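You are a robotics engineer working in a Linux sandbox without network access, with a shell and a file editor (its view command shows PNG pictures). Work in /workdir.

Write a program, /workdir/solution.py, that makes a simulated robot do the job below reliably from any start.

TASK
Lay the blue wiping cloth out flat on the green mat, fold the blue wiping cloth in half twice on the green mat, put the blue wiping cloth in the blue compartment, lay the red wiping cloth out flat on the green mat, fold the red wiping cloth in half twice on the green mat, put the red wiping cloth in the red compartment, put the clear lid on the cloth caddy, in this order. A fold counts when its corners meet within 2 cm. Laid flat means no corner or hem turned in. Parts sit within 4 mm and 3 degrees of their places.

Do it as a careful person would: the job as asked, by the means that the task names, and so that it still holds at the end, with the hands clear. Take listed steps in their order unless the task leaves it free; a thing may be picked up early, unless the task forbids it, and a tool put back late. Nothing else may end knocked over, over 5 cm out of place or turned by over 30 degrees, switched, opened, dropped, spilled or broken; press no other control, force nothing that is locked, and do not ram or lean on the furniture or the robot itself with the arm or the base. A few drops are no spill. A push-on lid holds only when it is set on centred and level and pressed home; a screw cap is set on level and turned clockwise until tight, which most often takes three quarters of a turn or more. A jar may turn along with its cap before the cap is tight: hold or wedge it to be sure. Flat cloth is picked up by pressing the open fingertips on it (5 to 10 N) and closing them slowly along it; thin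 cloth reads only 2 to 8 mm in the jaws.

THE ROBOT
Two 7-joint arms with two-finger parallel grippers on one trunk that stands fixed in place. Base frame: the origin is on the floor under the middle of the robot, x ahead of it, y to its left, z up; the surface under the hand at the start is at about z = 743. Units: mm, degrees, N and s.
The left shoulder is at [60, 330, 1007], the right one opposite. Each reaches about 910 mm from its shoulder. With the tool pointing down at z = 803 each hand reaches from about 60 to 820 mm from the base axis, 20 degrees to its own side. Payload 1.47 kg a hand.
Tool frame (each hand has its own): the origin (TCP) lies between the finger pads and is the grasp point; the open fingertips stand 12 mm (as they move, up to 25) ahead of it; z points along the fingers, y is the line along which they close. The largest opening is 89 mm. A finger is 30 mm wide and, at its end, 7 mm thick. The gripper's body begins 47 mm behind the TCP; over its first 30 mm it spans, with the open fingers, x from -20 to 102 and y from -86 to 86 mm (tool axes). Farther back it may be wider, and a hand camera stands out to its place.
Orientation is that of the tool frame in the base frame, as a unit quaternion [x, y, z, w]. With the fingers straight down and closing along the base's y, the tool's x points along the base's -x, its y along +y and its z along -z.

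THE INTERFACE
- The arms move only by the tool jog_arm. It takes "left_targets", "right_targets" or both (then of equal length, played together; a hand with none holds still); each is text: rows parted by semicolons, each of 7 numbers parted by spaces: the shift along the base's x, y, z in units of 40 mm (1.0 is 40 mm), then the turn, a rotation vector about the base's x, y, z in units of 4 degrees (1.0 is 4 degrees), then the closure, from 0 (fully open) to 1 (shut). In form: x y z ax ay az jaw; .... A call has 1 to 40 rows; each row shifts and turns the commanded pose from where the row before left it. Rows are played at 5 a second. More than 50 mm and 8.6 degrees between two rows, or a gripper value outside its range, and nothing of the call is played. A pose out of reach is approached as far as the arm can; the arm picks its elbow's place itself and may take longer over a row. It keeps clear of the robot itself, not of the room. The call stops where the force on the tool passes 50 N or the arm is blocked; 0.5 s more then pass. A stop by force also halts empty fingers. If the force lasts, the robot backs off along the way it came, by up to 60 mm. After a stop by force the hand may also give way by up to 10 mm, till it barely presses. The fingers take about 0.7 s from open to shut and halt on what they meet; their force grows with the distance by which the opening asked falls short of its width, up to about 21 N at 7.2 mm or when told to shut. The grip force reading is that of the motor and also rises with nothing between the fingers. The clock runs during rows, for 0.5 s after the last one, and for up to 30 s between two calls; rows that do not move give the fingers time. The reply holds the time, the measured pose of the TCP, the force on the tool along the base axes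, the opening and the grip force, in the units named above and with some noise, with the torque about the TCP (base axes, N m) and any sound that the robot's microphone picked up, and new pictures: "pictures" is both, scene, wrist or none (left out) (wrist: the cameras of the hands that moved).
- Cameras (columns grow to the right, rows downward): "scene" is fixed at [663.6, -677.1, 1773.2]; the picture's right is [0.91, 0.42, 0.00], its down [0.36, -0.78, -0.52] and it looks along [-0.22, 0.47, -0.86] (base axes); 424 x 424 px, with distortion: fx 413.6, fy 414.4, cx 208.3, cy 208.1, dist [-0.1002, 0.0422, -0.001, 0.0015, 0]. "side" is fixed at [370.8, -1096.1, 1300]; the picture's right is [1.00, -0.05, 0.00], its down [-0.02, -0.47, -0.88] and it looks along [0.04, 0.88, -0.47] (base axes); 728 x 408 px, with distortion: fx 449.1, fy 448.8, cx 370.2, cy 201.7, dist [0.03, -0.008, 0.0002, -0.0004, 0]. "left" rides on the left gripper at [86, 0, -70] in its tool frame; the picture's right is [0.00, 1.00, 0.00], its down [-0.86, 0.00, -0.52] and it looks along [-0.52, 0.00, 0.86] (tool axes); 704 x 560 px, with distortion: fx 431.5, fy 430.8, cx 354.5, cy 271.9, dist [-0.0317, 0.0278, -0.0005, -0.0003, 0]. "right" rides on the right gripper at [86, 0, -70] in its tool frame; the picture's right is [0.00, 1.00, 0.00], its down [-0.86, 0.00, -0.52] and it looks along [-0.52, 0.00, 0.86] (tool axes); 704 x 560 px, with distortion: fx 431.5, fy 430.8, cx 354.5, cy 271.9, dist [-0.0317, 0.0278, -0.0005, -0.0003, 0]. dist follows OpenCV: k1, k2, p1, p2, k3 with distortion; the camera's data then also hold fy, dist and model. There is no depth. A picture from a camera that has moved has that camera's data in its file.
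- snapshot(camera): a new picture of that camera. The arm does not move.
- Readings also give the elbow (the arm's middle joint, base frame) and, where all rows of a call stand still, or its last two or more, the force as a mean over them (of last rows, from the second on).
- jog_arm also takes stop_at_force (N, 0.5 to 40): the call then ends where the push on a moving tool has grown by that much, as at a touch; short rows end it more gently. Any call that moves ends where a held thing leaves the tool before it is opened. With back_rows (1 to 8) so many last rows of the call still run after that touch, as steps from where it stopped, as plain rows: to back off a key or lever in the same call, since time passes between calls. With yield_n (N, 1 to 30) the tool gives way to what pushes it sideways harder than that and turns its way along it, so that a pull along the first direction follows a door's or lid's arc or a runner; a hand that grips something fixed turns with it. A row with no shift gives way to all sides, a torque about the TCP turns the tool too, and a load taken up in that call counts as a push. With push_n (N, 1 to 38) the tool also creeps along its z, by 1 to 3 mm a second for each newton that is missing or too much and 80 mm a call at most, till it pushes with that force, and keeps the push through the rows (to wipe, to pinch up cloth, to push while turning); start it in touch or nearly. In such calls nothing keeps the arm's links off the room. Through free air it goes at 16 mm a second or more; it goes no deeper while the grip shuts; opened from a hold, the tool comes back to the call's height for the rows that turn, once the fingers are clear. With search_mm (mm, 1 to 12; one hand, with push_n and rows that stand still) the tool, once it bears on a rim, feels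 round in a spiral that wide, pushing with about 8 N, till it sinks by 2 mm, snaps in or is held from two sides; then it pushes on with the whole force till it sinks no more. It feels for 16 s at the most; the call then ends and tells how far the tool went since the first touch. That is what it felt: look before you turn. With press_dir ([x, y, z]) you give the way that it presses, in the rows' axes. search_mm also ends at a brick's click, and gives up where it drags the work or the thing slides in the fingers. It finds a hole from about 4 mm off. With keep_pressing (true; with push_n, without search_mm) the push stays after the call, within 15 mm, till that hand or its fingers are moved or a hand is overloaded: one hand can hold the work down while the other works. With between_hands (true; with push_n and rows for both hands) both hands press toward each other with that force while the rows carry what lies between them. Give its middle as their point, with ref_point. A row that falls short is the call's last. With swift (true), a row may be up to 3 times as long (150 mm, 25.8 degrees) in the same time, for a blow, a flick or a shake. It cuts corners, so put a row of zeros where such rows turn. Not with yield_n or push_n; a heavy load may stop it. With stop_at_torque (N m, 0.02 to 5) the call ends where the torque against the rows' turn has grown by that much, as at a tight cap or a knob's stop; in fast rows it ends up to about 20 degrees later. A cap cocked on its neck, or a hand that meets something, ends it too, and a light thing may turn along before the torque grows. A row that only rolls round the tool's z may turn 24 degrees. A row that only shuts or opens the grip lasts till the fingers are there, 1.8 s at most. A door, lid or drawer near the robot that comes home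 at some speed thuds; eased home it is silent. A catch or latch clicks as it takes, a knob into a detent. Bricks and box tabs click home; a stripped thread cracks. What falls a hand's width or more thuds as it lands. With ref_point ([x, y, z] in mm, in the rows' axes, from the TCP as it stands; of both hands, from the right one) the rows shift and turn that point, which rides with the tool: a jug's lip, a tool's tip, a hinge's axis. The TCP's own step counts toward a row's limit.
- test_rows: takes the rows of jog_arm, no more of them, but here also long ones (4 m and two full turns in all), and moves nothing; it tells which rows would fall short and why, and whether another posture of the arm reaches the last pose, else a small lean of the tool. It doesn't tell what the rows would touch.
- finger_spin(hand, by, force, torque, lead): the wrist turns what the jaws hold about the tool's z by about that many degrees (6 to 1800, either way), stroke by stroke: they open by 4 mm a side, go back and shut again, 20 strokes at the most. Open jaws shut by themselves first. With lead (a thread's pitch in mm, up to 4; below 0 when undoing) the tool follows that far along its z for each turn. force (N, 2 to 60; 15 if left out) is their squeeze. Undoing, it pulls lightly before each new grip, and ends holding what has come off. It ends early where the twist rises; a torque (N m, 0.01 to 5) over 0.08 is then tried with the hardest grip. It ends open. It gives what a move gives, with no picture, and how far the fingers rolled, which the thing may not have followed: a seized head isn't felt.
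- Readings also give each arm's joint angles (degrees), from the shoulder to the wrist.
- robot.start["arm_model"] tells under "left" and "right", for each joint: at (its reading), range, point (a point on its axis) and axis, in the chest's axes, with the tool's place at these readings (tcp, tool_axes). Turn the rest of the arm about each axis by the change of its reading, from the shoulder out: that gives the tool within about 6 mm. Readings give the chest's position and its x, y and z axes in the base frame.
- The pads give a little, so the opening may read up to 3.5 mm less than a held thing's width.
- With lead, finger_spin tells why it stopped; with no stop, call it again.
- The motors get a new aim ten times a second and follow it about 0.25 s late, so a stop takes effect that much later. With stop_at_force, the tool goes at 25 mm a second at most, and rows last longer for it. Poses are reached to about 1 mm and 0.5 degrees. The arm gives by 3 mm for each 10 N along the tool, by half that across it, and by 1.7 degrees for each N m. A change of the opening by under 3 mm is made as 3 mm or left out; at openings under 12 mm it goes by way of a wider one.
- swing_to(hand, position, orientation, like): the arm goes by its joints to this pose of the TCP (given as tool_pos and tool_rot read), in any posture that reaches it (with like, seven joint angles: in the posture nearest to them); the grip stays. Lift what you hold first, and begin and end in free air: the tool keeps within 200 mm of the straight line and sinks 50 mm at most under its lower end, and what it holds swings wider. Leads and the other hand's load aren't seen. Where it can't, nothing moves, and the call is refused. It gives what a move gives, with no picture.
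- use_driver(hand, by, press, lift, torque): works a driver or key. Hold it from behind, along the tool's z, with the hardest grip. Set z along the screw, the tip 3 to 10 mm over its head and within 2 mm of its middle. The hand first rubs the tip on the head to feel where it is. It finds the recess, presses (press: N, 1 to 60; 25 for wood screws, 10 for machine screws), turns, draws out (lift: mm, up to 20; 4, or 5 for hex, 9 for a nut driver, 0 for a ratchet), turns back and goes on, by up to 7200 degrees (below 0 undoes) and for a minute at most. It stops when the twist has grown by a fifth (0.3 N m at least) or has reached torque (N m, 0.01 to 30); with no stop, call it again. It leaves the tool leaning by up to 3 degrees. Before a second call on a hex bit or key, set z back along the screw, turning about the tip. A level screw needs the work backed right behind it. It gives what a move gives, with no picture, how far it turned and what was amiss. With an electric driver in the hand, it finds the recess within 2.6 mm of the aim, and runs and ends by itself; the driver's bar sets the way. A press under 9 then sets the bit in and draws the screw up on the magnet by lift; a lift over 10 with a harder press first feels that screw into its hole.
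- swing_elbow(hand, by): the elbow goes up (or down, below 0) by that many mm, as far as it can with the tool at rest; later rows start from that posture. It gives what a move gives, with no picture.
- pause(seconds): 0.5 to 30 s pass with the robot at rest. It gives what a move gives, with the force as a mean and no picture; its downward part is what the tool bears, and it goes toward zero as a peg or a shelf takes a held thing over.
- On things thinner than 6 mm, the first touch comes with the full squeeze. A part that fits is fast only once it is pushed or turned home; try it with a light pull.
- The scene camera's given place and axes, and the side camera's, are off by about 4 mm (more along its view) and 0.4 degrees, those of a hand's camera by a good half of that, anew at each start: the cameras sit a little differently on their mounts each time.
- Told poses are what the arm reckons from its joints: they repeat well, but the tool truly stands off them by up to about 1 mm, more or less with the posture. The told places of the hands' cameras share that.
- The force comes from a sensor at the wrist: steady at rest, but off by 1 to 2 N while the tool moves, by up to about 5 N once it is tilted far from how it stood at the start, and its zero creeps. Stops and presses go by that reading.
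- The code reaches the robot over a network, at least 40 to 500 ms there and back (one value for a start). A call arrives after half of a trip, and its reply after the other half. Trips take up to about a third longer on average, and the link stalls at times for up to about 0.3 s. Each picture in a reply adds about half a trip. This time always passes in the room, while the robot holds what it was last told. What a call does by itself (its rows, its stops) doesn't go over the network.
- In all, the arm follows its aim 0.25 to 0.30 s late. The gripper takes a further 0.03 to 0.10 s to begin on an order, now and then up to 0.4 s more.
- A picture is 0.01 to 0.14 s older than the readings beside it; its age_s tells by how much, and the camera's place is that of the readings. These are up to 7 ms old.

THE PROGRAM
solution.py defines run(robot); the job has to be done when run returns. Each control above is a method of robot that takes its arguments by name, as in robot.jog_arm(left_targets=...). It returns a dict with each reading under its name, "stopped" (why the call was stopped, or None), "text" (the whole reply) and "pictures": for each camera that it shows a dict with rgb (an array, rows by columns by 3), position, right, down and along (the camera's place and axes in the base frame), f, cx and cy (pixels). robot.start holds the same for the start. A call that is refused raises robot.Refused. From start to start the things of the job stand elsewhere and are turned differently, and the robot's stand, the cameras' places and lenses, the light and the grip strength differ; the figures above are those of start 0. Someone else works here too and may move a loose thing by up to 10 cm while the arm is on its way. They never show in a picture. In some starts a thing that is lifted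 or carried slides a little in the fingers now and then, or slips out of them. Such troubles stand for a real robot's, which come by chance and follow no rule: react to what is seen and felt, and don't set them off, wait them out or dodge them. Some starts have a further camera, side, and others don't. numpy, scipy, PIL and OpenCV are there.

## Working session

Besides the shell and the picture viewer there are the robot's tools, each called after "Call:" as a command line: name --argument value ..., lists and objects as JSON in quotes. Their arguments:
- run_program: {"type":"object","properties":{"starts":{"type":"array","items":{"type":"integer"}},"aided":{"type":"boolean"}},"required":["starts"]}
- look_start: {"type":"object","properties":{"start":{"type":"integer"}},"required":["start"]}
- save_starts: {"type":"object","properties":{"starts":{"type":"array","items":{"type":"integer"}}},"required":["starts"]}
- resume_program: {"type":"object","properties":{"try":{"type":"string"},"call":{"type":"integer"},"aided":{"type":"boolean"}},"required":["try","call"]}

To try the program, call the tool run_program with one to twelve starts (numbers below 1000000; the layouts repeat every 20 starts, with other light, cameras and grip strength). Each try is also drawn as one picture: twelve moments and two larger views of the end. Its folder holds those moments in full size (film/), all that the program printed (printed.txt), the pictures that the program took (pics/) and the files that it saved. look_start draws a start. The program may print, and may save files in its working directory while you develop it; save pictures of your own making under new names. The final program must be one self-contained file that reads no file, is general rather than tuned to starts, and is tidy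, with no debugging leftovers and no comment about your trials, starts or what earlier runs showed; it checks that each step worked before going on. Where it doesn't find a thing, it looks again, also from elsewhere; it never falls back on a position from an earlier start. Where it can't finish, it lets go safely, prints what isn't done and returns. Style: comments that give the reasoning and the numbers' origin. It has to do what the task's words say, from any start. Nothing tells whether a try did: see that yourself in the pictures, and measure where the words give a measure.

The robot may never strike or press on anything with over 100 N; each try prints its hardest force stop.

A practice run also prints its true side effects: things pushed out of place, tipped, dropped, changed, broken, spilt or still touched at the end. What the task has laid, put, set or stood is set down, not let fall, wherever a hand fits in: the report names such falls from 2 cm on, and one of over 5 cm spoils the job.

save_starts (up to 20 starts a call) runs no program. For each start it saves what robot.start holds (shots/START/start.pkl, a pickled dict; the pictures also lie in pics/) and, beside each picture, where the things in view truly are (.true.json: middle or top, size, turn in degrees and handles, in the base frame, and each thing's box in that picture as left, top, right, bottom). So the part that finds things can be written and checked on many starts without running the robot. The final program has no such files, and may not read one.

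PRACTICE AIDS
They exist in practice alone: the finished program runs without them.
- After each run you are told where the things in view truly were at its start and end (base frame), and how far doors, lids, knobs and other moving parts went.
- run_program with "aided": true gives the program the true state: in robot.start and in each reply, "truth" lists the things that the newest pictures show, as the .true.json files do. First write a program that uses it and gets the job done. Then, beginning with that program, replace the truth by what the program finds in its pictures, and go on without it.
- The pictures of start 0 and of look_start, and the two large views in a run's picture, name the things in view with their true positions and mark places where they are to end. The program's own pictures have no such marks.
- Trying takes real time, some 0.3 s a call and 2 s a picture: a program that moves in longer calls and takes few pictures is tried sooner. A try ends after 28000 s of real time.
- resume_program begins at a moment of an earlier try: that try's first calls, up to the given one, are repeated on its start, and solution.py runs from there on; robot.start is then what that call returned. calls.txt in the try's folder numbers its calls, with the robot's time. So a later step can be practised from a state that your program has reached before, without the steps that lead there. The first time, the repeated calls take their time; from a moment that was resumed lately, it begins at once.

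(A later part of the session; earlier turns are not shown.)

```bash
cd /workdir; cat src/d_job.py
```

```text
# ---------------------------------------------------------------- the job

LOOK_YAW = {"left": 90.0, "right": -150.0}
V = dict(spread=5.0, draw=8.0, back=0.0, hstep=40.0, lean1=35.0, land1=12.0, taut1=3.0, w=38.0, lean=30.0, land=12.0, tail=60.0, drop=120.0,
         zb=24.0, up=12.0, taut=0.0, shallow=3.0, deep=35.0, sroll=6.0, spress=4.0, slack=9.0, skew=8.0, pitch=-20.0, rtail=60.0)
FAR = -0.012             # a hanging cloth ends in a corner: each mm from the hold lessens a bend's doubt
OPEN = 0.72 * SEEN ** 2  # ridges and a pleat cover up a quarter at most; more is a flap


class Job:
    def __init__(self, robot):
        self.robot = robot
        self.arms = Arms(robot)
        self.hands = Handling(self.arms)
        self.mat = None
        self.places = {}
        self.misses = 0
        self.hint = (np.zeros(2), 0.0)  # a place, and the doubt that each mm away from it adds to a corner

    # ---- looking

    def aside(self, hand):
        """Where a hand waits outside the other's view of the mat."""
        return pose((self.mat[0] - 80, self.mat[1] + (420 if hand == "left" else -380)), 900, self.arms.pose[hand][3], 40.0)

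    def make_room(self, hand):
        """Send the other hand aside if it is not there yet."""
        goal = self.aside(OTHER[hand])
        if length((goal - self.arms.pose[OTHER[hand]])[:3]) > 20:
            self.arms.travel({OTHER[hand]: goal})

    def look(self, hand, xy, height=420.0, alone=False, yaw=None):
        """A top view round xy. The other hand steps aside unless this one moves `alone`."""
        goals = {hand: look_pose(xy, height, LOOK_YAW[hand] if yaw is None else yaw)}
        if not alone:
            goals[OTHER[hand]] = self.aside(OTHER[hand])
        self.arms.travel(goals)
        return TopView(self.arms.picture(hand), xy)

    def mat_from(self, hand, yaw):
        view = self.look(hand, self.mat, yaw=yaw)
        return view.patches(colour_mask(view.rgb, "green"), 15000)[0]

    def find_mat(self):
        guess = np.array([480.0, 0.0])
        views = [TopView(shot, guess, (400, 500)) for shot in self.robot.start["pictures"].values()]
        seen = [p for v in views for p in v.patches(colour_mask(v.rgb, "green"), 15000)]
        self.mat = max(seen, key=lambda p: p.area).centre if seen else guess
        for _ in range(3):
            first, guess = self.mat_from("right", -85.0), self.mat
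            self.mat, _, self.mat_size = first.box()
            if length(self.mat - guess) < 40:
                break
        # A camera's error on its mount turns with the hand: looks from two sides tell it from the mat's place.
        mats = first, self.mat_from("right", -205.0), self.mat_from("left", 100.0)
        axes = [np.array([m.view.shot["right"], m.view.shot["down"]])[:, :2].T for m in mats]
        error = np.linalg.solve(axes[0] - axes[1], mats[0].box()[0] - mats[1].box()[0])
        self.mat = self.mat - axes[0] @ error
        self.arms.camera_error = {"right": error, "left": np.linalg.solve(axes[2], mats[2].box()[0] - self.mat)}
        print("mats", [(m.box()[0].round(1), m.box()[2].round(1)) for m in mats])
        # The cloth is worked on a little toward the robot, where both hands reach all of it.
        self.middle = self.mat + [-12.0, np.clip(-0.1 * self.mat[1], -8, 8)]
        self.caddy = self.mat + [0, -300]

    def cloth_in(self, view, colour):
        """The cloth on the table; the caddy's floors and things beyond the table have its colour too."""
        found = [p for p in view.cloths(colour) if p.area > 6000 and p.centre[1] > self.mat[1] - 200
                 and p.centre[0] > self.mat[0] - 260 and length(p.centre - self.mat) < 560]
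        return min(found, key=lambda p: length(p.centre - self.mat), default=None)

    def find_cloth(self, colour, height=420.0):
        """Look where the cloth was last seen or laid, then all over the table."""
        search = self.mat + np.array([(0, 300), (0, 0), (200, 300), (0, 480), (220, 0)])
        for place in [self.places.get(colour, search[0]), *search]:
            for _ in range(3):
                hand = "left" if place[1] > self.mat[1] + 120 else "right"
                cloth = self.cloth_in(self.look(hand, place, height), colour)
                if cloth is None:
                    break
                off, place = length(cloth.centre - place), cloth.centre
                self.places[colour] = place
                if cloth.whole and off < 150 or off < 30:
                    break
            if cloth is not None:
                return cloth
        raise Trouble("the %s cloth is not in view" % colour)

    def held_cloth(self, colour, hand, xy):
        cloth = self.cloth_in(self.look(hand, xy, 380.0, alone=True), colour)
        if cloth is None:
            raise Trouble("the %s cloth is not where it was laid" % colour)
        return cloth

    # ---- laying flat

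    def floor(self, xy):
        return MAT_Z if (abs(xy - self.mat) < self.mat_size / 2 + 15).all() else TABLE_Z

    def corner_hold(self, hand, cloth, corner, edge):
        """Place and yaw for a pinch at a corner, its ridge along the edge that leaves by `edge`.

        26 mm in from that edge, the outer fingertip just stands on the hem. As in a pair
        of hands, the left hand has its camera over the edge, the right one away from it.
        """
        side = corner.ahead + corner.behind
        inward = across(edge) * np.sign(across(edge) @ side)
        spot = cloth.foothold(corner.place + 20 * edge + 28 * inward, edge, 36.0)
        return spot, yaw_along(hand, OUTWARD[hand] * edge)

    def next_hold(self, hand, cloth):
        """The best corner for this hand while the other one holds on, or None."""
        arms, options = self.arms, []
        held = arms.pose[OTHER[hand]][:2]
        for corner in cloth.corners():
            toward = unit(held - corner.place)
            for edge in (corner.ahead, corner.behind):
                spot, yaw = self.corner_hold(hand, cloth, corner, edge)
                # A corner that lies in line with the hands is the one that was just let go.
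                fresh = self.released is None or length(spot - self.released) > 70
                if fresh and arms.reaches(hand, spot) and all(
                        arms.gap({hand: pose(spot, MAT_Z + up, yaw, 36.0)}) > 8 for up in (0, 35, 70, 100)):
                    doubt = corner.doubt + FAR * length(held - corner.place)
                    options.append((doubt - edge @ toward / 2 + abs(yaw - PAIR_YAW[hand]) / 180, spot, yaw))
        return min(options, key=lambda o: o[0])[1:] if options else None

    def trail(self, colour, cloth):
        """Lift a heap by its best corner and draw it out long over the mat; returns how far it hung."""
        arms, hands = self.arms, self.hands
        corners = [c for c in cloth.corners() if arms.reaches("left", c.place + 33 * c.inward)]
        if not corners:
            raise Trouble("no corner of the %s cloth is within reach" % colour)
        corner = min(corners, key=lambda c: c.doubt + self.hint[1] * length(c.place - self.hint[0]))
        self.make_room("left")
        edge = max((corner.ahead, corner.behind), key=lambda e: abs(e[1]))
        spot = self.corner_hold("left", cloth, corner, edge)[0]
        hands.pinch({"left": (spot, yaw_for("left", edge, 90.0))}, floor=self.floor(spot))
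        self.places[colour] = self.middle
        held, spot = arms.pose["left"], self.mat + [0, 40]
        side_look = pose(spot - [45, 250], MAT_Z + 160, -100.0, 89.0, 85.0)
        arms.move({"left": [changed(held, z=MAT_Z + 200), pose(spot, MAT_Z + 375, PAIR_YAW["left"])]})
        arms.move({"right": [changed(side_look, pitch=50.0), side_look]})
        hands.check_holds(["left"])
        drop = hanging_length(arms.picture("right"), arms.tip("left"), colour, self.mat)
        way, lane = ramp(drop, 18), self.mat + [-90, -160]
        arms.move({"left": pose(lane, MAT_Z + way[0][1] + CLEAR, PAIR_YAW["left"]),
                   "right": pose(lane - [0, 330], MAT_Z + 240, -120.0, 89.0, LOOK_PITCH)}, hold=2)
        hands.lay(["left"], (0, 1), way, land=8.0, step=34.0)
        self.hint = (arms.pose["left"][:2].copy(), FAR)
        self.places[colour] = self.hint[0] - [0, drop / 2]
        return drop

    def lay_pair(self, way, points, span, yaws=None, step=34.0, back=12.0):
        """Lay a cloth from both hands so that it would lie in the middle of the mat."""
        # The way begins no nearer than 185 mm, where the hands would meet the arms' feet.
        start = max(self.middle[0] + (80 - points[-1][0]) * way, 185.0)
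        self.hands.carry_pair(np.array([start, self.middle[1]]), MAT_Z + points[0][1] + CLEAR, span, yaws)
        self.hands.lay(HANDS, (way, 0), points, step=step, back=back)
        self.hint = (np.array([self.arms.pose['left'][0], self.middle[1]]), 0.0)

    def unfurl(self, colour, cloth):
        """Open a heap so that a hem lies free.

        Drawn out by one corner, it ends in the opposite one. Laid down from these two it is
        a triangle, whose tip is a third corner; from that and its neighbour it falls open.
        """
        arms, hands = self.arms, self.hands
        # From a corner it hangs by 280 mm or more; else the next lift goes by the tip that trails now.
        if self.trail(colour, cloth) < 268:
            return hands.let_go(["left"])
        cloth, self.released = self.held_cloth(colour, "right", arms.pose["left"][:2] - [0, 250]), None
        # Pinches at the ends of an edge are 200 to 250 apart, those across the cloth 240 to 370.
        for hand, way, edge in (("right", 1, 238), ("left", -1, 255), ("right", 1, 255)):
            if not self.take_corner(hand, colour, cloth):
                break
            span = hands.stretch()
            print("span %.0f" % span)
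            if span < 150:
                raise Trouble("the hands hold the cloth too near together")
            self.lay_pair(way, ramp(172, 24) if span > edge else ramp(DROP, 16), span, PAIR_YAW)
            self.places[colour] = self.middle
            if span <= edge:
                break
            free = OTHER[hand]
            self.released = arms.pose[free][:2]
            hands.let_go([free])
            arms.raise_elbows([hand])
            cloth = self.held_cloth(colour, free, self.middle + [-20 * way, 40 * OUTWARD[free]])
        hands.let_go([h for h in HANDS if arms.pose[h][6] == 0])

    def take_corner(self, hand, colour, cloth):
        """Pinch one layer at the best free corner; a miss or a double pinch is tried anew."""
        arms, press = self.arms, 4.0
        for tries_left in (2, 1, 0):
            hold = self.next_hold(hand, cloth)
            if hold is None:
                break
            try:
                self.hands.pinch({hand: hold}, press=press, floor=self.floor(hold[0]))
                if arms.width(hand) < DOUBLE or not tries_left:
                    return True
                # The pinch has raised the upper layer from the lower one, which a lighter one leaves lying.
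                press = 2.5
                arms.move({hand: changed(arms.pose[hand], (*(25 * unit(hold[0] - cloth.centre)), -8))})
                self.hands.let_go([hand])
            except Trouble:
                if arms.pose[hand][6] > 0 or arms.width(hand) >= HELD:
                    raise
                press = 8.0
            cloth = self.held_cloth(colour, hand, hold[0] + 0.2 * (hold[0] - arms.pose[OTHER[hand]][:2]))
        return False

    def hem_holds(self, cloth, ways=(1, -1)):
        """The best two pinches on one hem, and the side (1 far, -1 near) that it has to go to."""
        arms, options = self.arms, []
        for doubt, first, last in cloth.hems():
            edge = unit(last - first)
            spots = [cloth.foothold(end + 22 * s * edge + 30 * across(edge), edge, 36.0, 40)
                     for end, s in ((first, 1), (last, -1))]
            # The cloth has to trail on the side that it lies on now, or the held hem turns over.
            for way in ways:
                spot = dict(zip(("right", "left"), spots[::way]))
                turn = np.degrees(np.arctan2(*(way * edge)))
                if abs(turn) > 105 or not all(arms.reaches(h, spot[h]) for h in HANDS):
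                    continue
                for rank, ends in enumerate(((90, -270), (90, -90), (270, -90), (270, -270))):
                    yaws = {h: end - turn for h, end in zip(HANDS, ends)}
                    if (all(YAW_RANGE[h][0] <= yaws[h] <= YAW_RANGE[h][1] for h in HANDS)
                            and arms.gap({h: pose(spot[h], MAT_Z, yaws[h], 36.0) for h in HANDS}) > 10):
                        options.append((doubt + abs(turn) / 45 + rank / 4, {h: (spot[h], yaws[h]) for h in HANDS}, way))
        return min(options, key=lambda o: o[0])[1:] if options else (None, None)

    def lay_by_hem(self, holds, way):
        """Take a hem by both ends and lay the cloth down anew; the rest falls open."""
        self.hands.pinch(holds, press=5.0, floor=min(self.floor(xy) for xy, _ in holds.values()))
        self.lay_pair(way, ramp(DROP - 3, 14), length(holds["left"][0] - holds["right"][0]) - 1, step=V["hstep"], back=V["back"])
        self.hands.spread(HANDS, (way, 0))

    def on_mat(self, cloth):
        return bool((abs(cloth.outline - self.mat) < self.mat_size / 2 + 3).all())

    def is_flat(self, cloth):
        """Nothing turned in; and so little slack or shear that the first fold will meet."""
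        if not (cloth.whole and self.on_mat(cloth) and cloth.area > OPEN and abs(cloth.box()[1][1]) < 0.3):
            return False
        sides, (cut, dent) = cloth.sides(), cloth.flaws()
        return (cut < 11 and dent < 14 and sides.max() > SIDE - 10
                and np.ptp(sides) < V["slack"] and abs(cloth.skew()) < V["skew"])

    def flatten(self, colour, cloth, folds):
        """One step toward a flat cloth: lay it by a hem, or unfurl it if none shows or that does not help."""
        # Of a failed first fold the near side is a hem; the far one only looks like one.
        holds, way = self.hem_holds(cloth, (-1,) if folds else (1, -1))
        self.misses = self.misses + 1 if cloth.area < OPEN else 0
        if folds > 1:
            self.hint = (cloth.square()[0], 0.05)  # where a packet has its own corners
        if holds is None or self.misses > 2:
            self.misses = 0
            self.unfurl(colour, cloth)
        else:
            self.places[colour] = self.middle
            self.lay_by_hem(holds, way)

    # ---- folding

    def fold_first(self, cloth):
        """Lift the cloth along its middle line, so that the halves hang together, and lay it down."""
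        hands, ends = self.hands, cloth.square()
        left, right = (ends[0] + ends[1]) / 2, (ends[2] + ends[3]) / 2
        line = unit(right - left)
        left, right = (cloth.halfway(p, line) for p in (left + 23 * line, right - 23 * line))
        line = unit(right - left)
< truncated lines 274-320 >
...V["tail"], 20.0), (points[-1][0] + V["tail"], V["land"])]
        end = np.array([arms.pose[far][0] - span / 2, self.mat[1] - 45])
        upright, forward = heading(V["lean"])
        ways = {}
        for h, side, up in ((far, 1, rise), (near, -1, 0.0)):
            yaw, z = yaw_along(h, (side, 0)), MAT_Z + points[0][1] + CLEAR
            start = pose(end + [side * span / 2, points[-1][0] - up * forward], z + up * upright, yaw, 0.0, V["pitch"])
            ways[h] = [changed(arms.pose[h], z=z + up), changed(start, roll=roll_for(yaw, (0, -1), V["lean"]))]
        arms.move(ways, 32.0, hold=3)
        hands.check_holds(HANDS)
        self.draw_packet(ways, points)
        hands.slip_off(HANDS, (0, -1))
        arms.move({far: changed(arms.pose[far], (60, 0, 30)), near: changed(arms.pose[near], (-60, 0, 30))})
        return end + [0, 55]

    def draw_packet(self, ways, points):
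        self.arms.move({h: [changed(way[-1], (0, -u, z - points[0][1] - CLEAR)) for u, z in points] for h, way in ways.items()}, 24.0)
        self.hands.check_holds(ways)

    def take_packet(self, packet):
        """Scoop a packet up by its last fold; returns how long it trails from the fingers."""
        ends = packet.square()
        back, line = (ends[2] + ends[3]) / 2, unit(ends[2] - ends[3])
        self.hands.scoop("right", back, across(line), yaw_along("right", line))
        print("     scoop", self.arms.width("right"))
        return length((ends[0] + ends[1]) / 2 - back) - V["deep"]

    def neaten(self, packet):
        """Hang the packet by its fold and lay it anew: that takes the slack out of its bottom layer."""
        arms = self.arms
        points = ramp(self.take_packet(packet) + 8, 12, 3.0)
        points += [(points[-1][0] + 0.7 * V["rtail"], 20.0), (points[-1][0] + V["rtail"], 9.0)]
        end = np.array([self.mat[0] - 35, self.mat[1] - 45])
        start = pose(end + [0, points[-1][0]], MAT_Z + points[0][1] + CLEAR, -180.0)
        way = [changed(arms.pose["right"], z=start[2]), start]
        arms.move({"right": way}, 32.0, hold=3)
        self.hands.check_holds(["right"])
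        self.draw_packet({"right": way}, points)
        self.hands.slip_off(["right"], (0, -1))
        return end + [0, 50]

    def is_strip(self, cloth):
        if not (cloth.whole and self.on_mat(cloth) and abs(cloth.box()[1][1]) < 0.3):
            return False
        return bool((abs(cloth.box()[2] - [SEEN / 2, SEEN]) < 16).all())

    def is_packet(self, cloth):
        if not (cloth.whole and self.on_mat(cloth) and abs(cloth.box()[1][1]) < 0.5):
            return False
        return bool((abs(cloth.box()[2] - SEEN / 2) < 22).all())

    # ---- stowing

    def find_compartment(self, colour):
        """Centre and axis of a compartment's coloured floor, and a view of it from straight above."""
        for shift, height in (((0, 0), 330), ((0, 0), 480), ((0, -120), 480)):
            place = self.caddy[:2] + [-90 if colour == "blue" else 90, 0] + shift
            for _ in range(3):
                view = self.look("right", place, height)
                floors = [p for p in view.patches(colour_mask(view.rgb, colour), 22000) if p.area < 36000
                          and length(p.centre - place) < 200]
                if not floors:
                    break
                centre, axis, _ = floors[0].box()
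                if height == 330 and length(centre - place) < 25:
                    return centre, axis, view
                place, height = centre, 330
        raise Trouble("the %s compartment is not in view" % colour)

    def carry_in(self, packet, centre, axis):
        """Take the packet by its last fold and draw it over the rim into the compartment."""
        arms, hands, tail = self.arms, self.hands, self.take_packet(packet)
        inward = -across(axis)
        wall, end = centre - 88 * inward, tail + 26
        way = [pose(wall + u * inward, MAT_Z + z, yaw_along("right", axis)) for u, z in
               ((-55, tail + 35), (0, tail + 12), (0.4 * tail, 46 + 0.35 * tail), (0.8 * tail, 60),
                (end - 10, 42), (end, 24), (end, 11))]
        arms.move({"right": [changed(arms.pose["right"], z=way[0][2]), way[0]]}, 30.0, hold=1)
        hands.check_holds(["right"])
        arms.move({"right": way[1:]}, 16.0)
        hands.check_holds(["right"])
        arms.move({"right": [changed(way[-1], (*(u * inward), up), opening=20.0)
                             for u, up in ((1, 0), (3, 1), (12, 6), (14, 30), (10, 110))]})

    def take_back(self, colour, spot):
        """Draw a cloth out of the caddy, onto the mat."""
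        self.hands.pinch({"right": (spot, -180.0)}, 44.0, 7.0, MAT_Z + 6)
        self.arms.shift(["right"], z=MAT_Z + 330)
        self.places[colour] = self.middle
        self.set_down()

    def is_stowed(self, colour, centre, axis, before):
        self.look("right", centre, 330.0)
        return True

    def stow(self, colour, packet):
        centre, axis, before = self.find_compartment(colour)
        self.carry_in(packet, centre, axis)
        if self.is_stowed(colour, centre, axis, before):
            return True
        self.take_back(colour, centre)
        return False

    def put_away(self, colour):
        """Each round looks at the cloth and takes the one step that its state calls for."""
        folds, self.misses, self.hint = 0, 0, (np.zeros(2), 0.0)
        for _ in range(60):
            try:
                cloth = self.find_cloth(colour, 330.0 if folds else 420.0)
                if folds == 3 and self.is_packet(cloth):
                    if self.stow(colour, cloth):
                        return
                    folds = 0
                elif folds == 2 and self.is_packet(cloth):
                    self.places[colour], folds = self.neaten(cloth), 3
                elif folds == 1 and self.is_strip(cloth):
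                    self.places[colour], folds = self.fold_second(cloth), 2
                elif self.is_flat(cloth):
                    self.places[colour], folds = self.fold_first(cloth), 1
                else:
                    failed, folds = folds, 0
                    self.flatten(colour, cloth, failed)
            except Trouble:
                fail()
                self.recover()
        raise Trouble("the %s cloth is not folded and put away" % colour)

    # ---- the lid

    def locate(self, name, place, finder):
        """What `finder` tells of a rigid thing. Two looks from opposite sides cancel the camera's error."""
        self.make_room("right")
        for shift, height in (((0, 0), 350), ((0, 0), 480), ((130, -60), 480), ((-90, -60), 480), ((0, 120), 480)):
            finds, aim = [], place + shift
            for _ in range(5):
                # The first look is from the side that the wrist is turned to already.
                yaw = -270.0 if (self.arms.pose["right"][3] < -180) != bool(finds) else -90.0
                self.arms.travel({"right": look_pose(aim, height, yaw)})
                found = finder(self.arms.picture("right"), aim)
                if found is None:
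                    break
                centred = height == 350 and length(found[:2] - aim) < (18 if finds else 45)
                finds, aim, height = finds + [found] if centred else [], found[:2], 350
                if len(finds) == 2:
                    return np.mean(finds, 0)
        raise Trouble("the %s is not to be found" % name)

    def feel_down(self, p, lowest):
        """Go down from the pose p to the first touch; returns the fingertips' height there."""
        self.arms.travel({"right": p})
        if not self.arms.move({"right": changed(p, z=lowest)}, 5.0, stop_at_force=4.0):
            return lowest
        return self.arms.tip("right")[2] + tip_shortfall(p[6])

    def take_lid(self, lid, foot):
        """Grip the knob as deep as the lid allows; the lid's foot is no higher than `foot`."""
        arms = self.arms
        # The fingers close along the lid's length, so that its long ends cannot dip.
        above = pose(lid, foot + 46, lid[2] - 90, 60.0, lid[3])
        top = self.feel_down(above, TABLE_Z)
        # Shutting fingers grow longer, so the tips are set 2 mm over the lid as they will be then.
        arms.move({"right": [changed(above, z=top + 2), changed(above, z=top + 2, opening=0.0)]}, hold=3)
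        print('grip', top, arms.width('right'))
        if abs(arms.width("right") - KNOB) > 4:
            raise Trouble("the knob is not in the fingers")

    def set_lid(self, place, foot):
        """Carry the lid low to a place (x, y, turn) and set it down with its foot at that height."""
        arms = self.arms
        held = arms.pose["right"]
        # 16 mm over the rim leave room for a lid that sinks in the fingers.
        over = pose(place, max(RIM_Z + 28, held[2] + 20), place[2] - 90)
        arms.move({"right": [changed(held, z=over[2]), over]}, 30.0, hold=1)
        if abs(arms.width("right") - KNOB) > 4:
            raise Trouble("the lid has slipped")
        over = changed(over, (*(place[:2] - arms.tip("right")[:2]), 0))
        arms.move({"right": changed(over, z=foot + PLATE - 6)}, 3.0, stop_at_force=4.0)
        print('touch', (arms.tip('right') - [*place[:2], foot + PLATE + 2]).round(1))
        self.release_lid()

    def release_lid(self):
        p = changed(self.arms.pose["right"], z=self.arms.tip("right")[2], opening=60.0)
        self.arms.move({"right": [p, p, p, changed(p, (0, 0, 45))]})

    def jiggle_lid(self, caddy):
        """Push the knob 4 mm each way between loose fingers: the lip drops in as it passes its seat."""
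        for turn in (caddy[2], caddy[2] - 90):
            over = pose(caddy, RIM_Z + 50, turn - 90, 60.0)
            self.feel_down(over, RIM_Z + PLATE + 4)
            loose = changed(self.arms.pose["right"], opening=KNOB + 5)
            way = [changed(loose, (*(u * heading(turn)), 0)) for u in (0, 0, 6.5, 6.5, -6.5, -6.5, 0)]
            self.arms.move({"right": way + [changed(loose, opening=60.0), over]}, 4.5)

    def lid_is_home(self, caddy):
        """A lid that is not in its seat has its lip on the rim, 7 mm higher, at one of two opposite corners."""
        corner = 150 * heading(caddy[2]) + 60 * across(heading(caddy[2]))
        tops = [self.feel_down(pose(caddy[:2] + s * corner, RIM_Z + 18, caddy[2] - 90), RIM_Z - 3) for s in (1, -1)]
        self.arms.shift(["right"], z=TRAVEL_Z + 10)
        print('tops', tops)
        return all(abs(top - SEAT_Z - PLATE) < 3 for top in tops)

    def close_caddy(self):
        place, spare = self.caddy[:2] + [40, -240], None
        for _ in range(7):
            lid = self.locate("lid", place, lid_in)
            print('lid', lid.round(1), _thing(self.arms, 'clear lid'))
            try:
                if spare is not None and (abs(lid[:2] - self.caddy[:2]) < LID - 5).all():
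                    # It lies wrong on the caddy, or leans on it: back to the table, to begin anew.
                    self.take_lid(lid, RIM_Z)
                    self.set_lid(spare, TABLE_Z)
                else:
                    spare = lid if spare is None else spare
                    self.caddy = self.locate("caddy", self.caddy[:2], caddy_in)
                    self.take_lid(lid, TABLE_Z)
                    self.set_lid(self.caddy, SEAT_Z)
                    for _ in range(2):
                        if self.lid_is_home(self.caddy):
                            return
                        self.jiggle_lid(self.caddy)
                    if self.lid_is_home(self.caddy):
                        return
            except Trouble:
                fail()
                self.release_lid()
            place = self.arms.pose["right"][:2].copy()
        raise Trouble("the lid is not on the caddy")

    # ---- when a step fails

    def set_down(self):
        """Set down what the hands hold, over the mat, and open them."""
        arms = self.arms
        holding = [h for h in HANDS if arms.pose[h][6] == 0 and arms.width(h) >= HELD]
        for h in set(HANDS) - set(holding):
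            if arms.pose[h][2] < TRAVEL_Z - 15:
                self.hands.let_go([h])
            arms.travel({h: self.aside(h)})
        if holding:
            here = np.mean([arms.pose[h][:3] for h in holding], 0)
            # Going down on a slope draws the cloth out long instead of heaping it up.
            shift = self.middle - here[:2]
            shift += unit(shift) * np.clip(here[2] - MAT_Z + 70 - length(shift), 0, 120)
            arms.move({h: changed(arms.pose[h], (*shift, 0), z=MAT_Z + 14, roll=0.0) for h in holding}, 30.0)
            self.hands.let_go(holding)
            self.hint = (here[:2] + shift, FAR)

    def recover(self):
        """Get the hands free; where the way to the mat is barred, they go straight down and open."""
        arms = self.arms
        for step in (self.set_down, arms.raise_elbows, self.set_down):
            try:
                step()
            except Trouble:
                fail()
                continue
            if step == self.set_down:
                return
        for h in HANDS:
            try:
                if arms.pose[h][6] == 0 and arms.width(h) >= HELD:
                    arms.move({h: changed(arms.pose[h], z=MAT_Z + 14)}, 20.0, stop_at_force=6.0)
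                self.hands.let_go([h])
            except Trouble:
                fail()


def hanging_length(shot, top, colour, mat):
    """How far a cloth hangs below the point `top`, in a picture from the side."""
    sideways = unit(np.cross([0, 0, 1], top - shot["position"]))
    down, aside = np.mgrid[0:top[2] - MAT_Z, -130:131].astype(float)
    points = top + aside[..., None] * sideways - down[..., None] * np.array([0, 0, 1.0])
    rgb = cv2.remap(shot["rgb"], project(shot, points).astype(np.float32), None, cv2.INTER_LINEAR)
    # Only the table round the mat counts as background: beyond it stand other coloured things.
    sight = points - shot["position"]
    behind = shot["position"] + sight * ((MAT_Z - shot["position"][2]) / np.minimum(sight[..., 2:], -1))
    clear = (behind[..., 0] > mat[0] - 225) & (np.linalg.norm(behind[..., :2] - mat, axis=-1) < 640)
    mask = cv2.morphologyEx((colour_mask(rgb, colour) & clear).astype(np.uint8), cv2.MORPH_OPEN, disc(3))
    count, _, stats, _ = cv2.connectedComponentsWithStats(cv2.morphologyEx(mask, cv2.MORPH_CLOSE, disc(11)))
    if count < 2:
        return 200.0  # it ends above that background, and no cloth hangs much shorter
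    part = stats[1 + np.argmax(stats[1:, cv2.CC_STAT_AREA])]
    return float(part[cv2.CC_STAT_TOP] + part[cv2.CC_STAT_HEIGHT]) + 4  # the pale hem goes unseen


def run(robot):
    job = Job(robot)
    try:
        job.find_mat()
        for colour in ("blue", "red"):
            job.put_away(colour)
        job.close_caddy()
    except Trouble as trouble:
        print("Not done:", trouble)
        job.recover()
    job.arms.travel({h: changed(job.aside(h), z=980.0) for h in HANDS})
```

```bash
cd /workdir; cat src/c_cloth.py; sed -n 268,325p src/d_job.py
```

```text
# ---------------------------------------------------------------- handling cloth

HELD = 1.0          # shut jaws read 0, a pinch of cloth 1.5 or more
DOUBLE = 3.5        # one layer reads 3.2 at most, two read 3.7 or more
DROP = SIDE - 45    # a cloth hangs this far from pinches at its hem
CLEAR = 14.0        # a hem is carried this much over a ramp's top: dragged the wrong way, it would tuck


def yaw_along(hand, way):
    """The yaw that puts the camera on the side `way`, or the nearest that the wrist allows."""
    low, high = YAW_RANGE[hand]
    middle = (low + high) / 2
    yaw = np.degrees(np.arctan2(-way[1], -way[0]))
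    return float(np.clip(middle + (yaw - middle + 180) % 360 - 180, low, high))


def ramp(drop, doubt, shallow=4.0):
    """Travel and height of a hand that lays down a cloth that hangs by drop +- doubt.

    A hem tucks under if the cloth is stood on it. So the way falls by only 1 in `shallow`
    while the hem may be touching down. It never gets steeper than 1 in 1, for then the
    hand would pay out more cloth than it covers ground, and that makes a pleat.
    """
    rod = drop - doubt
    points = [(0.0, drop + doubt)]
    for z, run in ((rod - 6, shallow), (0.8 * rod - 5, 2.0), (35.0, 1.0), (30.0, 3.0)):
        points.append((points[-1][0] + run * (points[-1][1] - z), z))
    return points


def roll_for(yaw, way, lean):
    """The roll that makes the fingertips trail by `lean` when the hand goes along `way`."""
    return lean * np.sign(np.array([-np.sin(np.radians(yaw)), np.cos(np.radians(yaw))]) @ way)


class Handling:
    """What the hands can do with a cloth: pinch, hang, stretch, lay down, let go."""

    def __init__(self, arms):
        self.arms = arms

    def touch(self, poses, press):
        """Set the fingertips down on the cloth; returns poses that push by `press`."""
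        arms, down = self.arms, {}
        for h, p in poses.items():
            # Fingertips on cloth stand 2 mm over what it lies on; leaning ones stand on a corner.
            corner = abs(arms.frame(h, p)[1][2, :2]) @ [15, p[6] / 2 + 5]
            down[h] = changed(p, (0, 0, 2 + corner - tip_shortfall(p[6]) - GIVE * press))
        arms.travel({h: changed(p, (0, 0, 14 + GIVE * press)) for h, p in down.items()})
        zero = {h: arms.force(h)[2] for h in poses}
        for _ in range(7):
            arms.move(down, 8.0, hold=1)
            push = {h: arms.force(h)[2] - zero[h] for h in poses}
            down = {h: changed(down[h], (0, 0, GIVE * (f - press) - 0.7 * (f < 1))) for h, f in push.items()}
            if all(max(1.0, 0.8 * press - 1.5) <= f <= press + 6 for h, f in push.items()):
                return down
        raise Trouble("the fingertips do not come to rest on the cloth")

    def closing(self, p, pace):
        """Poses that shut the fingers by `pace` mm a row, with their tips at one height.

        Openings under 12 mm go by way of a wider one, so the steps end at 13. The slight
        turns keep the rows at their pace: a row that only shuts waits for the fingers.
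        """
        along = orientation(*p[3:6])[:, 2]
        widths = [*np.linspace(p[6], 13, int(p[6] / pace)), 0, 0, 0]
        return [changed(p, (tip_shortfall(w) - tip_shortfall(p[6])) * along, opening=w, yaw=p[3] + 0.6 * (k % 2))
                for k, w in enumerate(widths, 1)]

    def pinch(self, holds, opening=36.0, press=4.0, floor=MAT_Z, pace=9.0):
        """Press the open fingertips on the cloth, close them along it, and lift a little.

        A narrow, light pinch takes the top layer alone; by a fold, a firm one takes both.
        """
        poses = {h: pose(xy, floor, yaw, opening) for h, (xy, yaw) in holds.items()}
        ways = {h: self.closing(p, pace) for h, p in self.touch(poses, press).items()}
        self.arms.move({h: way + [changed(way[-1], (0, 0, up)) for up in (8, 20)] for h, way in ways.items()})
        self.check_holds(holds)

    def scoop(self, hand, edge, inward, yaw):
        """Take all layers of a fold: one fingertip stands on the stack, the other sweeps the fold up to it."""
        # The outer finger starts 8 mm off the cloth, and the roll brings it down to the mat.
        opening = V["deep"] + 8
        p = changed(pose(edge + (opening / 2 - 8) * inward, MAT_Z + 2, yaw, opening), roll=roll_for(yaw, -inward, V["sroll"]))
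        p = self.touch({hand: p}, V["spress"])[hand]
        jaw = orientation(*p[3:6])[:, 1]
        jaw *= np.sign(jaw[:2] @ inward)
        self.arms.move({hand: [changed(q, (opening - q[6]) / 2 * jaw) for q in self.closing(p, 6.0)]})
        self.check_holds([hand])

    def check_holds(self, hands):
        for h in hands:
            if self.arms.width(h) < HELD:
                raise Trouble("the %s hand holds no cloth" % h)

    def let_go(self, hands, opening=40.0):
        """Open where the hands are; rise slowly until the fingers are off the cloth."""
        self.arms.move({h: [changed(self.arms.pose[h], (0, 0, up), opening=opening)
                            for up in (1, 2, 10, 90)] for h in hands})

    def spread(self, hands, way):
        """Undo a pinch at a hem: open while pressing, and draw the hem out along `way`."""
        ways = {}
        for h in hands:
            p = changed(self.arms.pose[h], z=MAT_Z + 2 - GIVE * V["spread"])
            # The rear finger all but stands on the cloth, while the front one takes the hem along.
            ways[h] = [p] + [changed(p, (*((w / 2 + V["draw"] * w / 44) * np.asarray(way)), -tip_shortfall(w)), opening=w)
                             for w in (13.0, 21.0, 29.0, 37.0, 44.0, 44.0)]
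            ways[h] += [changed(ways[h][-1], (0, 0, up)) for up in (8, 90)]
        self.arms.move(ways)

    def slip_off(self, hands, way):
        """Let go of a fold with leaning fingers: forward first, or they would flick it back."""
        self.arms.move({h: [changed(self.arms.pose[h], (*(u * np.asarray(way)), up), opening=18.0)
                            for u, up in ((1, 1), (3, 2), (14, 5), (30, 14), (36, 80))] for h in hands})

    def stretch(self):
        """Part the hands until the cloth is taut; returns how far apart they may stay."""
        arms = self.arms
        line = unit((arms.pose["left"] - arms.pose["right"])[:2])
        arms.move({h: changed(arms.pose[h], (*(90 * OUTWARD[h] * line), 30)) for h in HANDS},
                  3.7, stop_at_force=3.5)
        self.check_holds(HANDS)
        # The stop comes 0.25 s late, which is about 4 mm for each hand.
        return length((arms.pose["left"] - arms.pose["right"])[:2]) - 8

    def carry_pair(self, middle, z, span, yaws=None, lean=0.0):
        """Lift a cloth by both hands, `span` apart, to hang along y.

        The hands turn with the line between them, unless their yaws are given.
        """
        arms = self.arms
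        left, right = arms.pose["left"][:2], arms.pose["right"][:2]
        here, turn = (left + right) / 2, np.arctan2(*(left - right))
        yaws = yaws or {h: arms.pose[h][3] + np.degrees(turn) for h in HANDS}
        # A camera between the hands needs 200 mm of span and two need 240; else their hands lean apart.
        inward = [h for h in HANDS if abs(yaws[h]) < 180]
        pitch = {h: np.clip(0.6 * (160 + 40 * len(inward) - span), 0, 28) * (h in inward) for h in HANDS}
        ways = {h: [] for h in HANDS}
        for part, rise in ((0.0, 0.08), (0.2, 0.6), (0.45, 0.92), (0.75, 1.0), (1.0, 1.0)):
            line = np.array([np.sin(turn * (1 - part)), np.cos(turn * (1 - part))])
            for h in HANDS:
                p = arms.pose[h]
                to = pose(here + part * (middle - here) + OUTWARD[h] * span / 2 * line, p[2] + rise * (z - p[2]),
                          p[3] + part * (yaws[h] - p[3]), 0.0, min(1.0, 0.5 + rise) * pitch[h])
                ways[h].append(changed(to, roll=part * roll_for(yaws[h], (1, 0), lean)))
        arms.move(ways, 46.0, hold=2)
        self.check_holds(HANDS)

    def lay(self, hands, way, points, land=2.0, step=28.0, back=12.0):
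        """Draw a hanging cloth down along `way` by a ramp of (travel, height) points."""
        arms, way = self.arms, np.asarray(way, float)
        # Going back while landing leaves slack, so that the held part is not pulled under.
        end = points[-1][0]
        points = [*points, (end - back / 3, 22), (end - back * 2 / 3, 16), (end - back, land + 4), (end - back, land)]
        arms.move({h: [changed(arms.pose[h], (*(u * way), 0), z=MAT_Z + z) for u, z in points]
                   for h in hands}, step)
        self.check_holds(hands)
        """Lift the cloth along its middle line, so that the halves hang together, and lay it down."""
        hands, ends = self.hands, cloth.square()
        left, right = (ends[0] + ends[1]) / 2, (ends[2] + ends[3]) / 2
        line = unit(right - left)
        left, right = (cloth.halfway(p, line) for p in (left + 23 * line, right - 23 * line))
        line = unit(right - left)
        hands.pinch({"left": (left, yaw_along("left", line)), "right": (right, yaw_along("right", line))}, press=7.0)
        points = ramp(SIDE / 2 - 10, 10, 3.0)
        end = np.clip(500, self.mat[0] - 25, self.mat[0] + 55)
        hands.carry_pair(np.array([end - points[-1][0], self.middle[1]]), MAT_Z + points[0][1] + CLEAR,
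                         length(right - left) + V["taut1"], lean=V["lean1"])
        hands.lay(HANDS, (1, 0), points, land=V["land1"], step=24.0, back=0.0)
        hands.slip_off(HANDS, (1, 0))
        return np.array([end - 50, self.middle[1]])

    def take_ridge(self, strip):
        """Hold a strip across its middle; returns the hands at its far and its near side.

        Only by the crease does a pinch take both layers. It raises them into a ridge, and the
        other hand takes that in the air. The hands lean apart to find room so close together.
        """
        arms, ends = self.arms, strip.square()
        crease, hems = (ends[1] + ends[2]) / 2, (ends[0] + ends[3]) / 2
        line = unit(crease - hems)
        crease, hems = (strip.halfway(p, line) for p in (crease - 29 * line, hems + 27 * line))
        line = unit(crease - hems)
        crease, hems = crease + 11 * line, hems - 3 * line
        # The far side goes to the hand whose shoulder is nearer.
        far, near = HANDS if self.mat[1] > 20 else HANDS[::-1]
        ridge = pose(hems, MAT_Z + V["zb"], yaw_along(near, -line), 60.0, V["pitch"])
        arms.travel({near: changed(ridge, (*(-90 * line), 56)), far: pose(crease, TRAVEL_Z, yaw_along(far, line), V["w"])})
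        self.hands.pinch({far: (crease, yaw_along(far, line))}, V["w"], 10.0, MAT_Z + 1, pace=6.0)
        arms.shift([far], (0, 0, V["up"]), pitch=V["pitch"])
        arms.move({near: [changed(ridge, (*(-10 * line), 46)), ridge]}, 25.0)
        for lower in (0, 7, 14):
            shut = [changed(ridge, (0, 0, -lower), opening=w, yaw=ridge[3] + 0.6 * (k % 2))
                    for k, w in enumerate((60, 45, 30, 20, 13, 0, 0, 0))]
            arms.move({near: shut}, 20.0)
            print("     ridge", lower, arms.width(far), arms.width(near))
            if arms.width(near) > DOUBLE:
                break
        self.hands.check_holds(HANDS)
        return far, near

    def fold_second(self, strip):
        """The same across the strip, laid toward the caddy."""
        arms, hands = self.arms, self.hands
        far, near = self.take_ridge(strip)
        span = length((arms.pose[far] - arms.pose[near])[:2]) + V["taut"]
        rise = arms.pose[far][2] - arms.pose[near][2]
        points = ramp(V["drop"] - 0.8 * (V["up"] - V["zb"] + 12), 12, V["shallow"])
        # A last, low stretch draws the bottom layer straight.
        points += [(points[-1][0] + 0.7 * V["tail"], 20.0), (points[-1][0] + V["tail"], V["land"])]
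        end = np.array([arms.pose[far][0] - span / 2, self.mat[1] - 45])
        upright, forward = heading(V["lean"])
        ways = {}
        for h, side, up in ((far, 1, rise), (near, -1, 0.0)):
            yaw, z = yaw_along(h, (side, 0)), MAT_Z + points[0][1] + CLEAR
```

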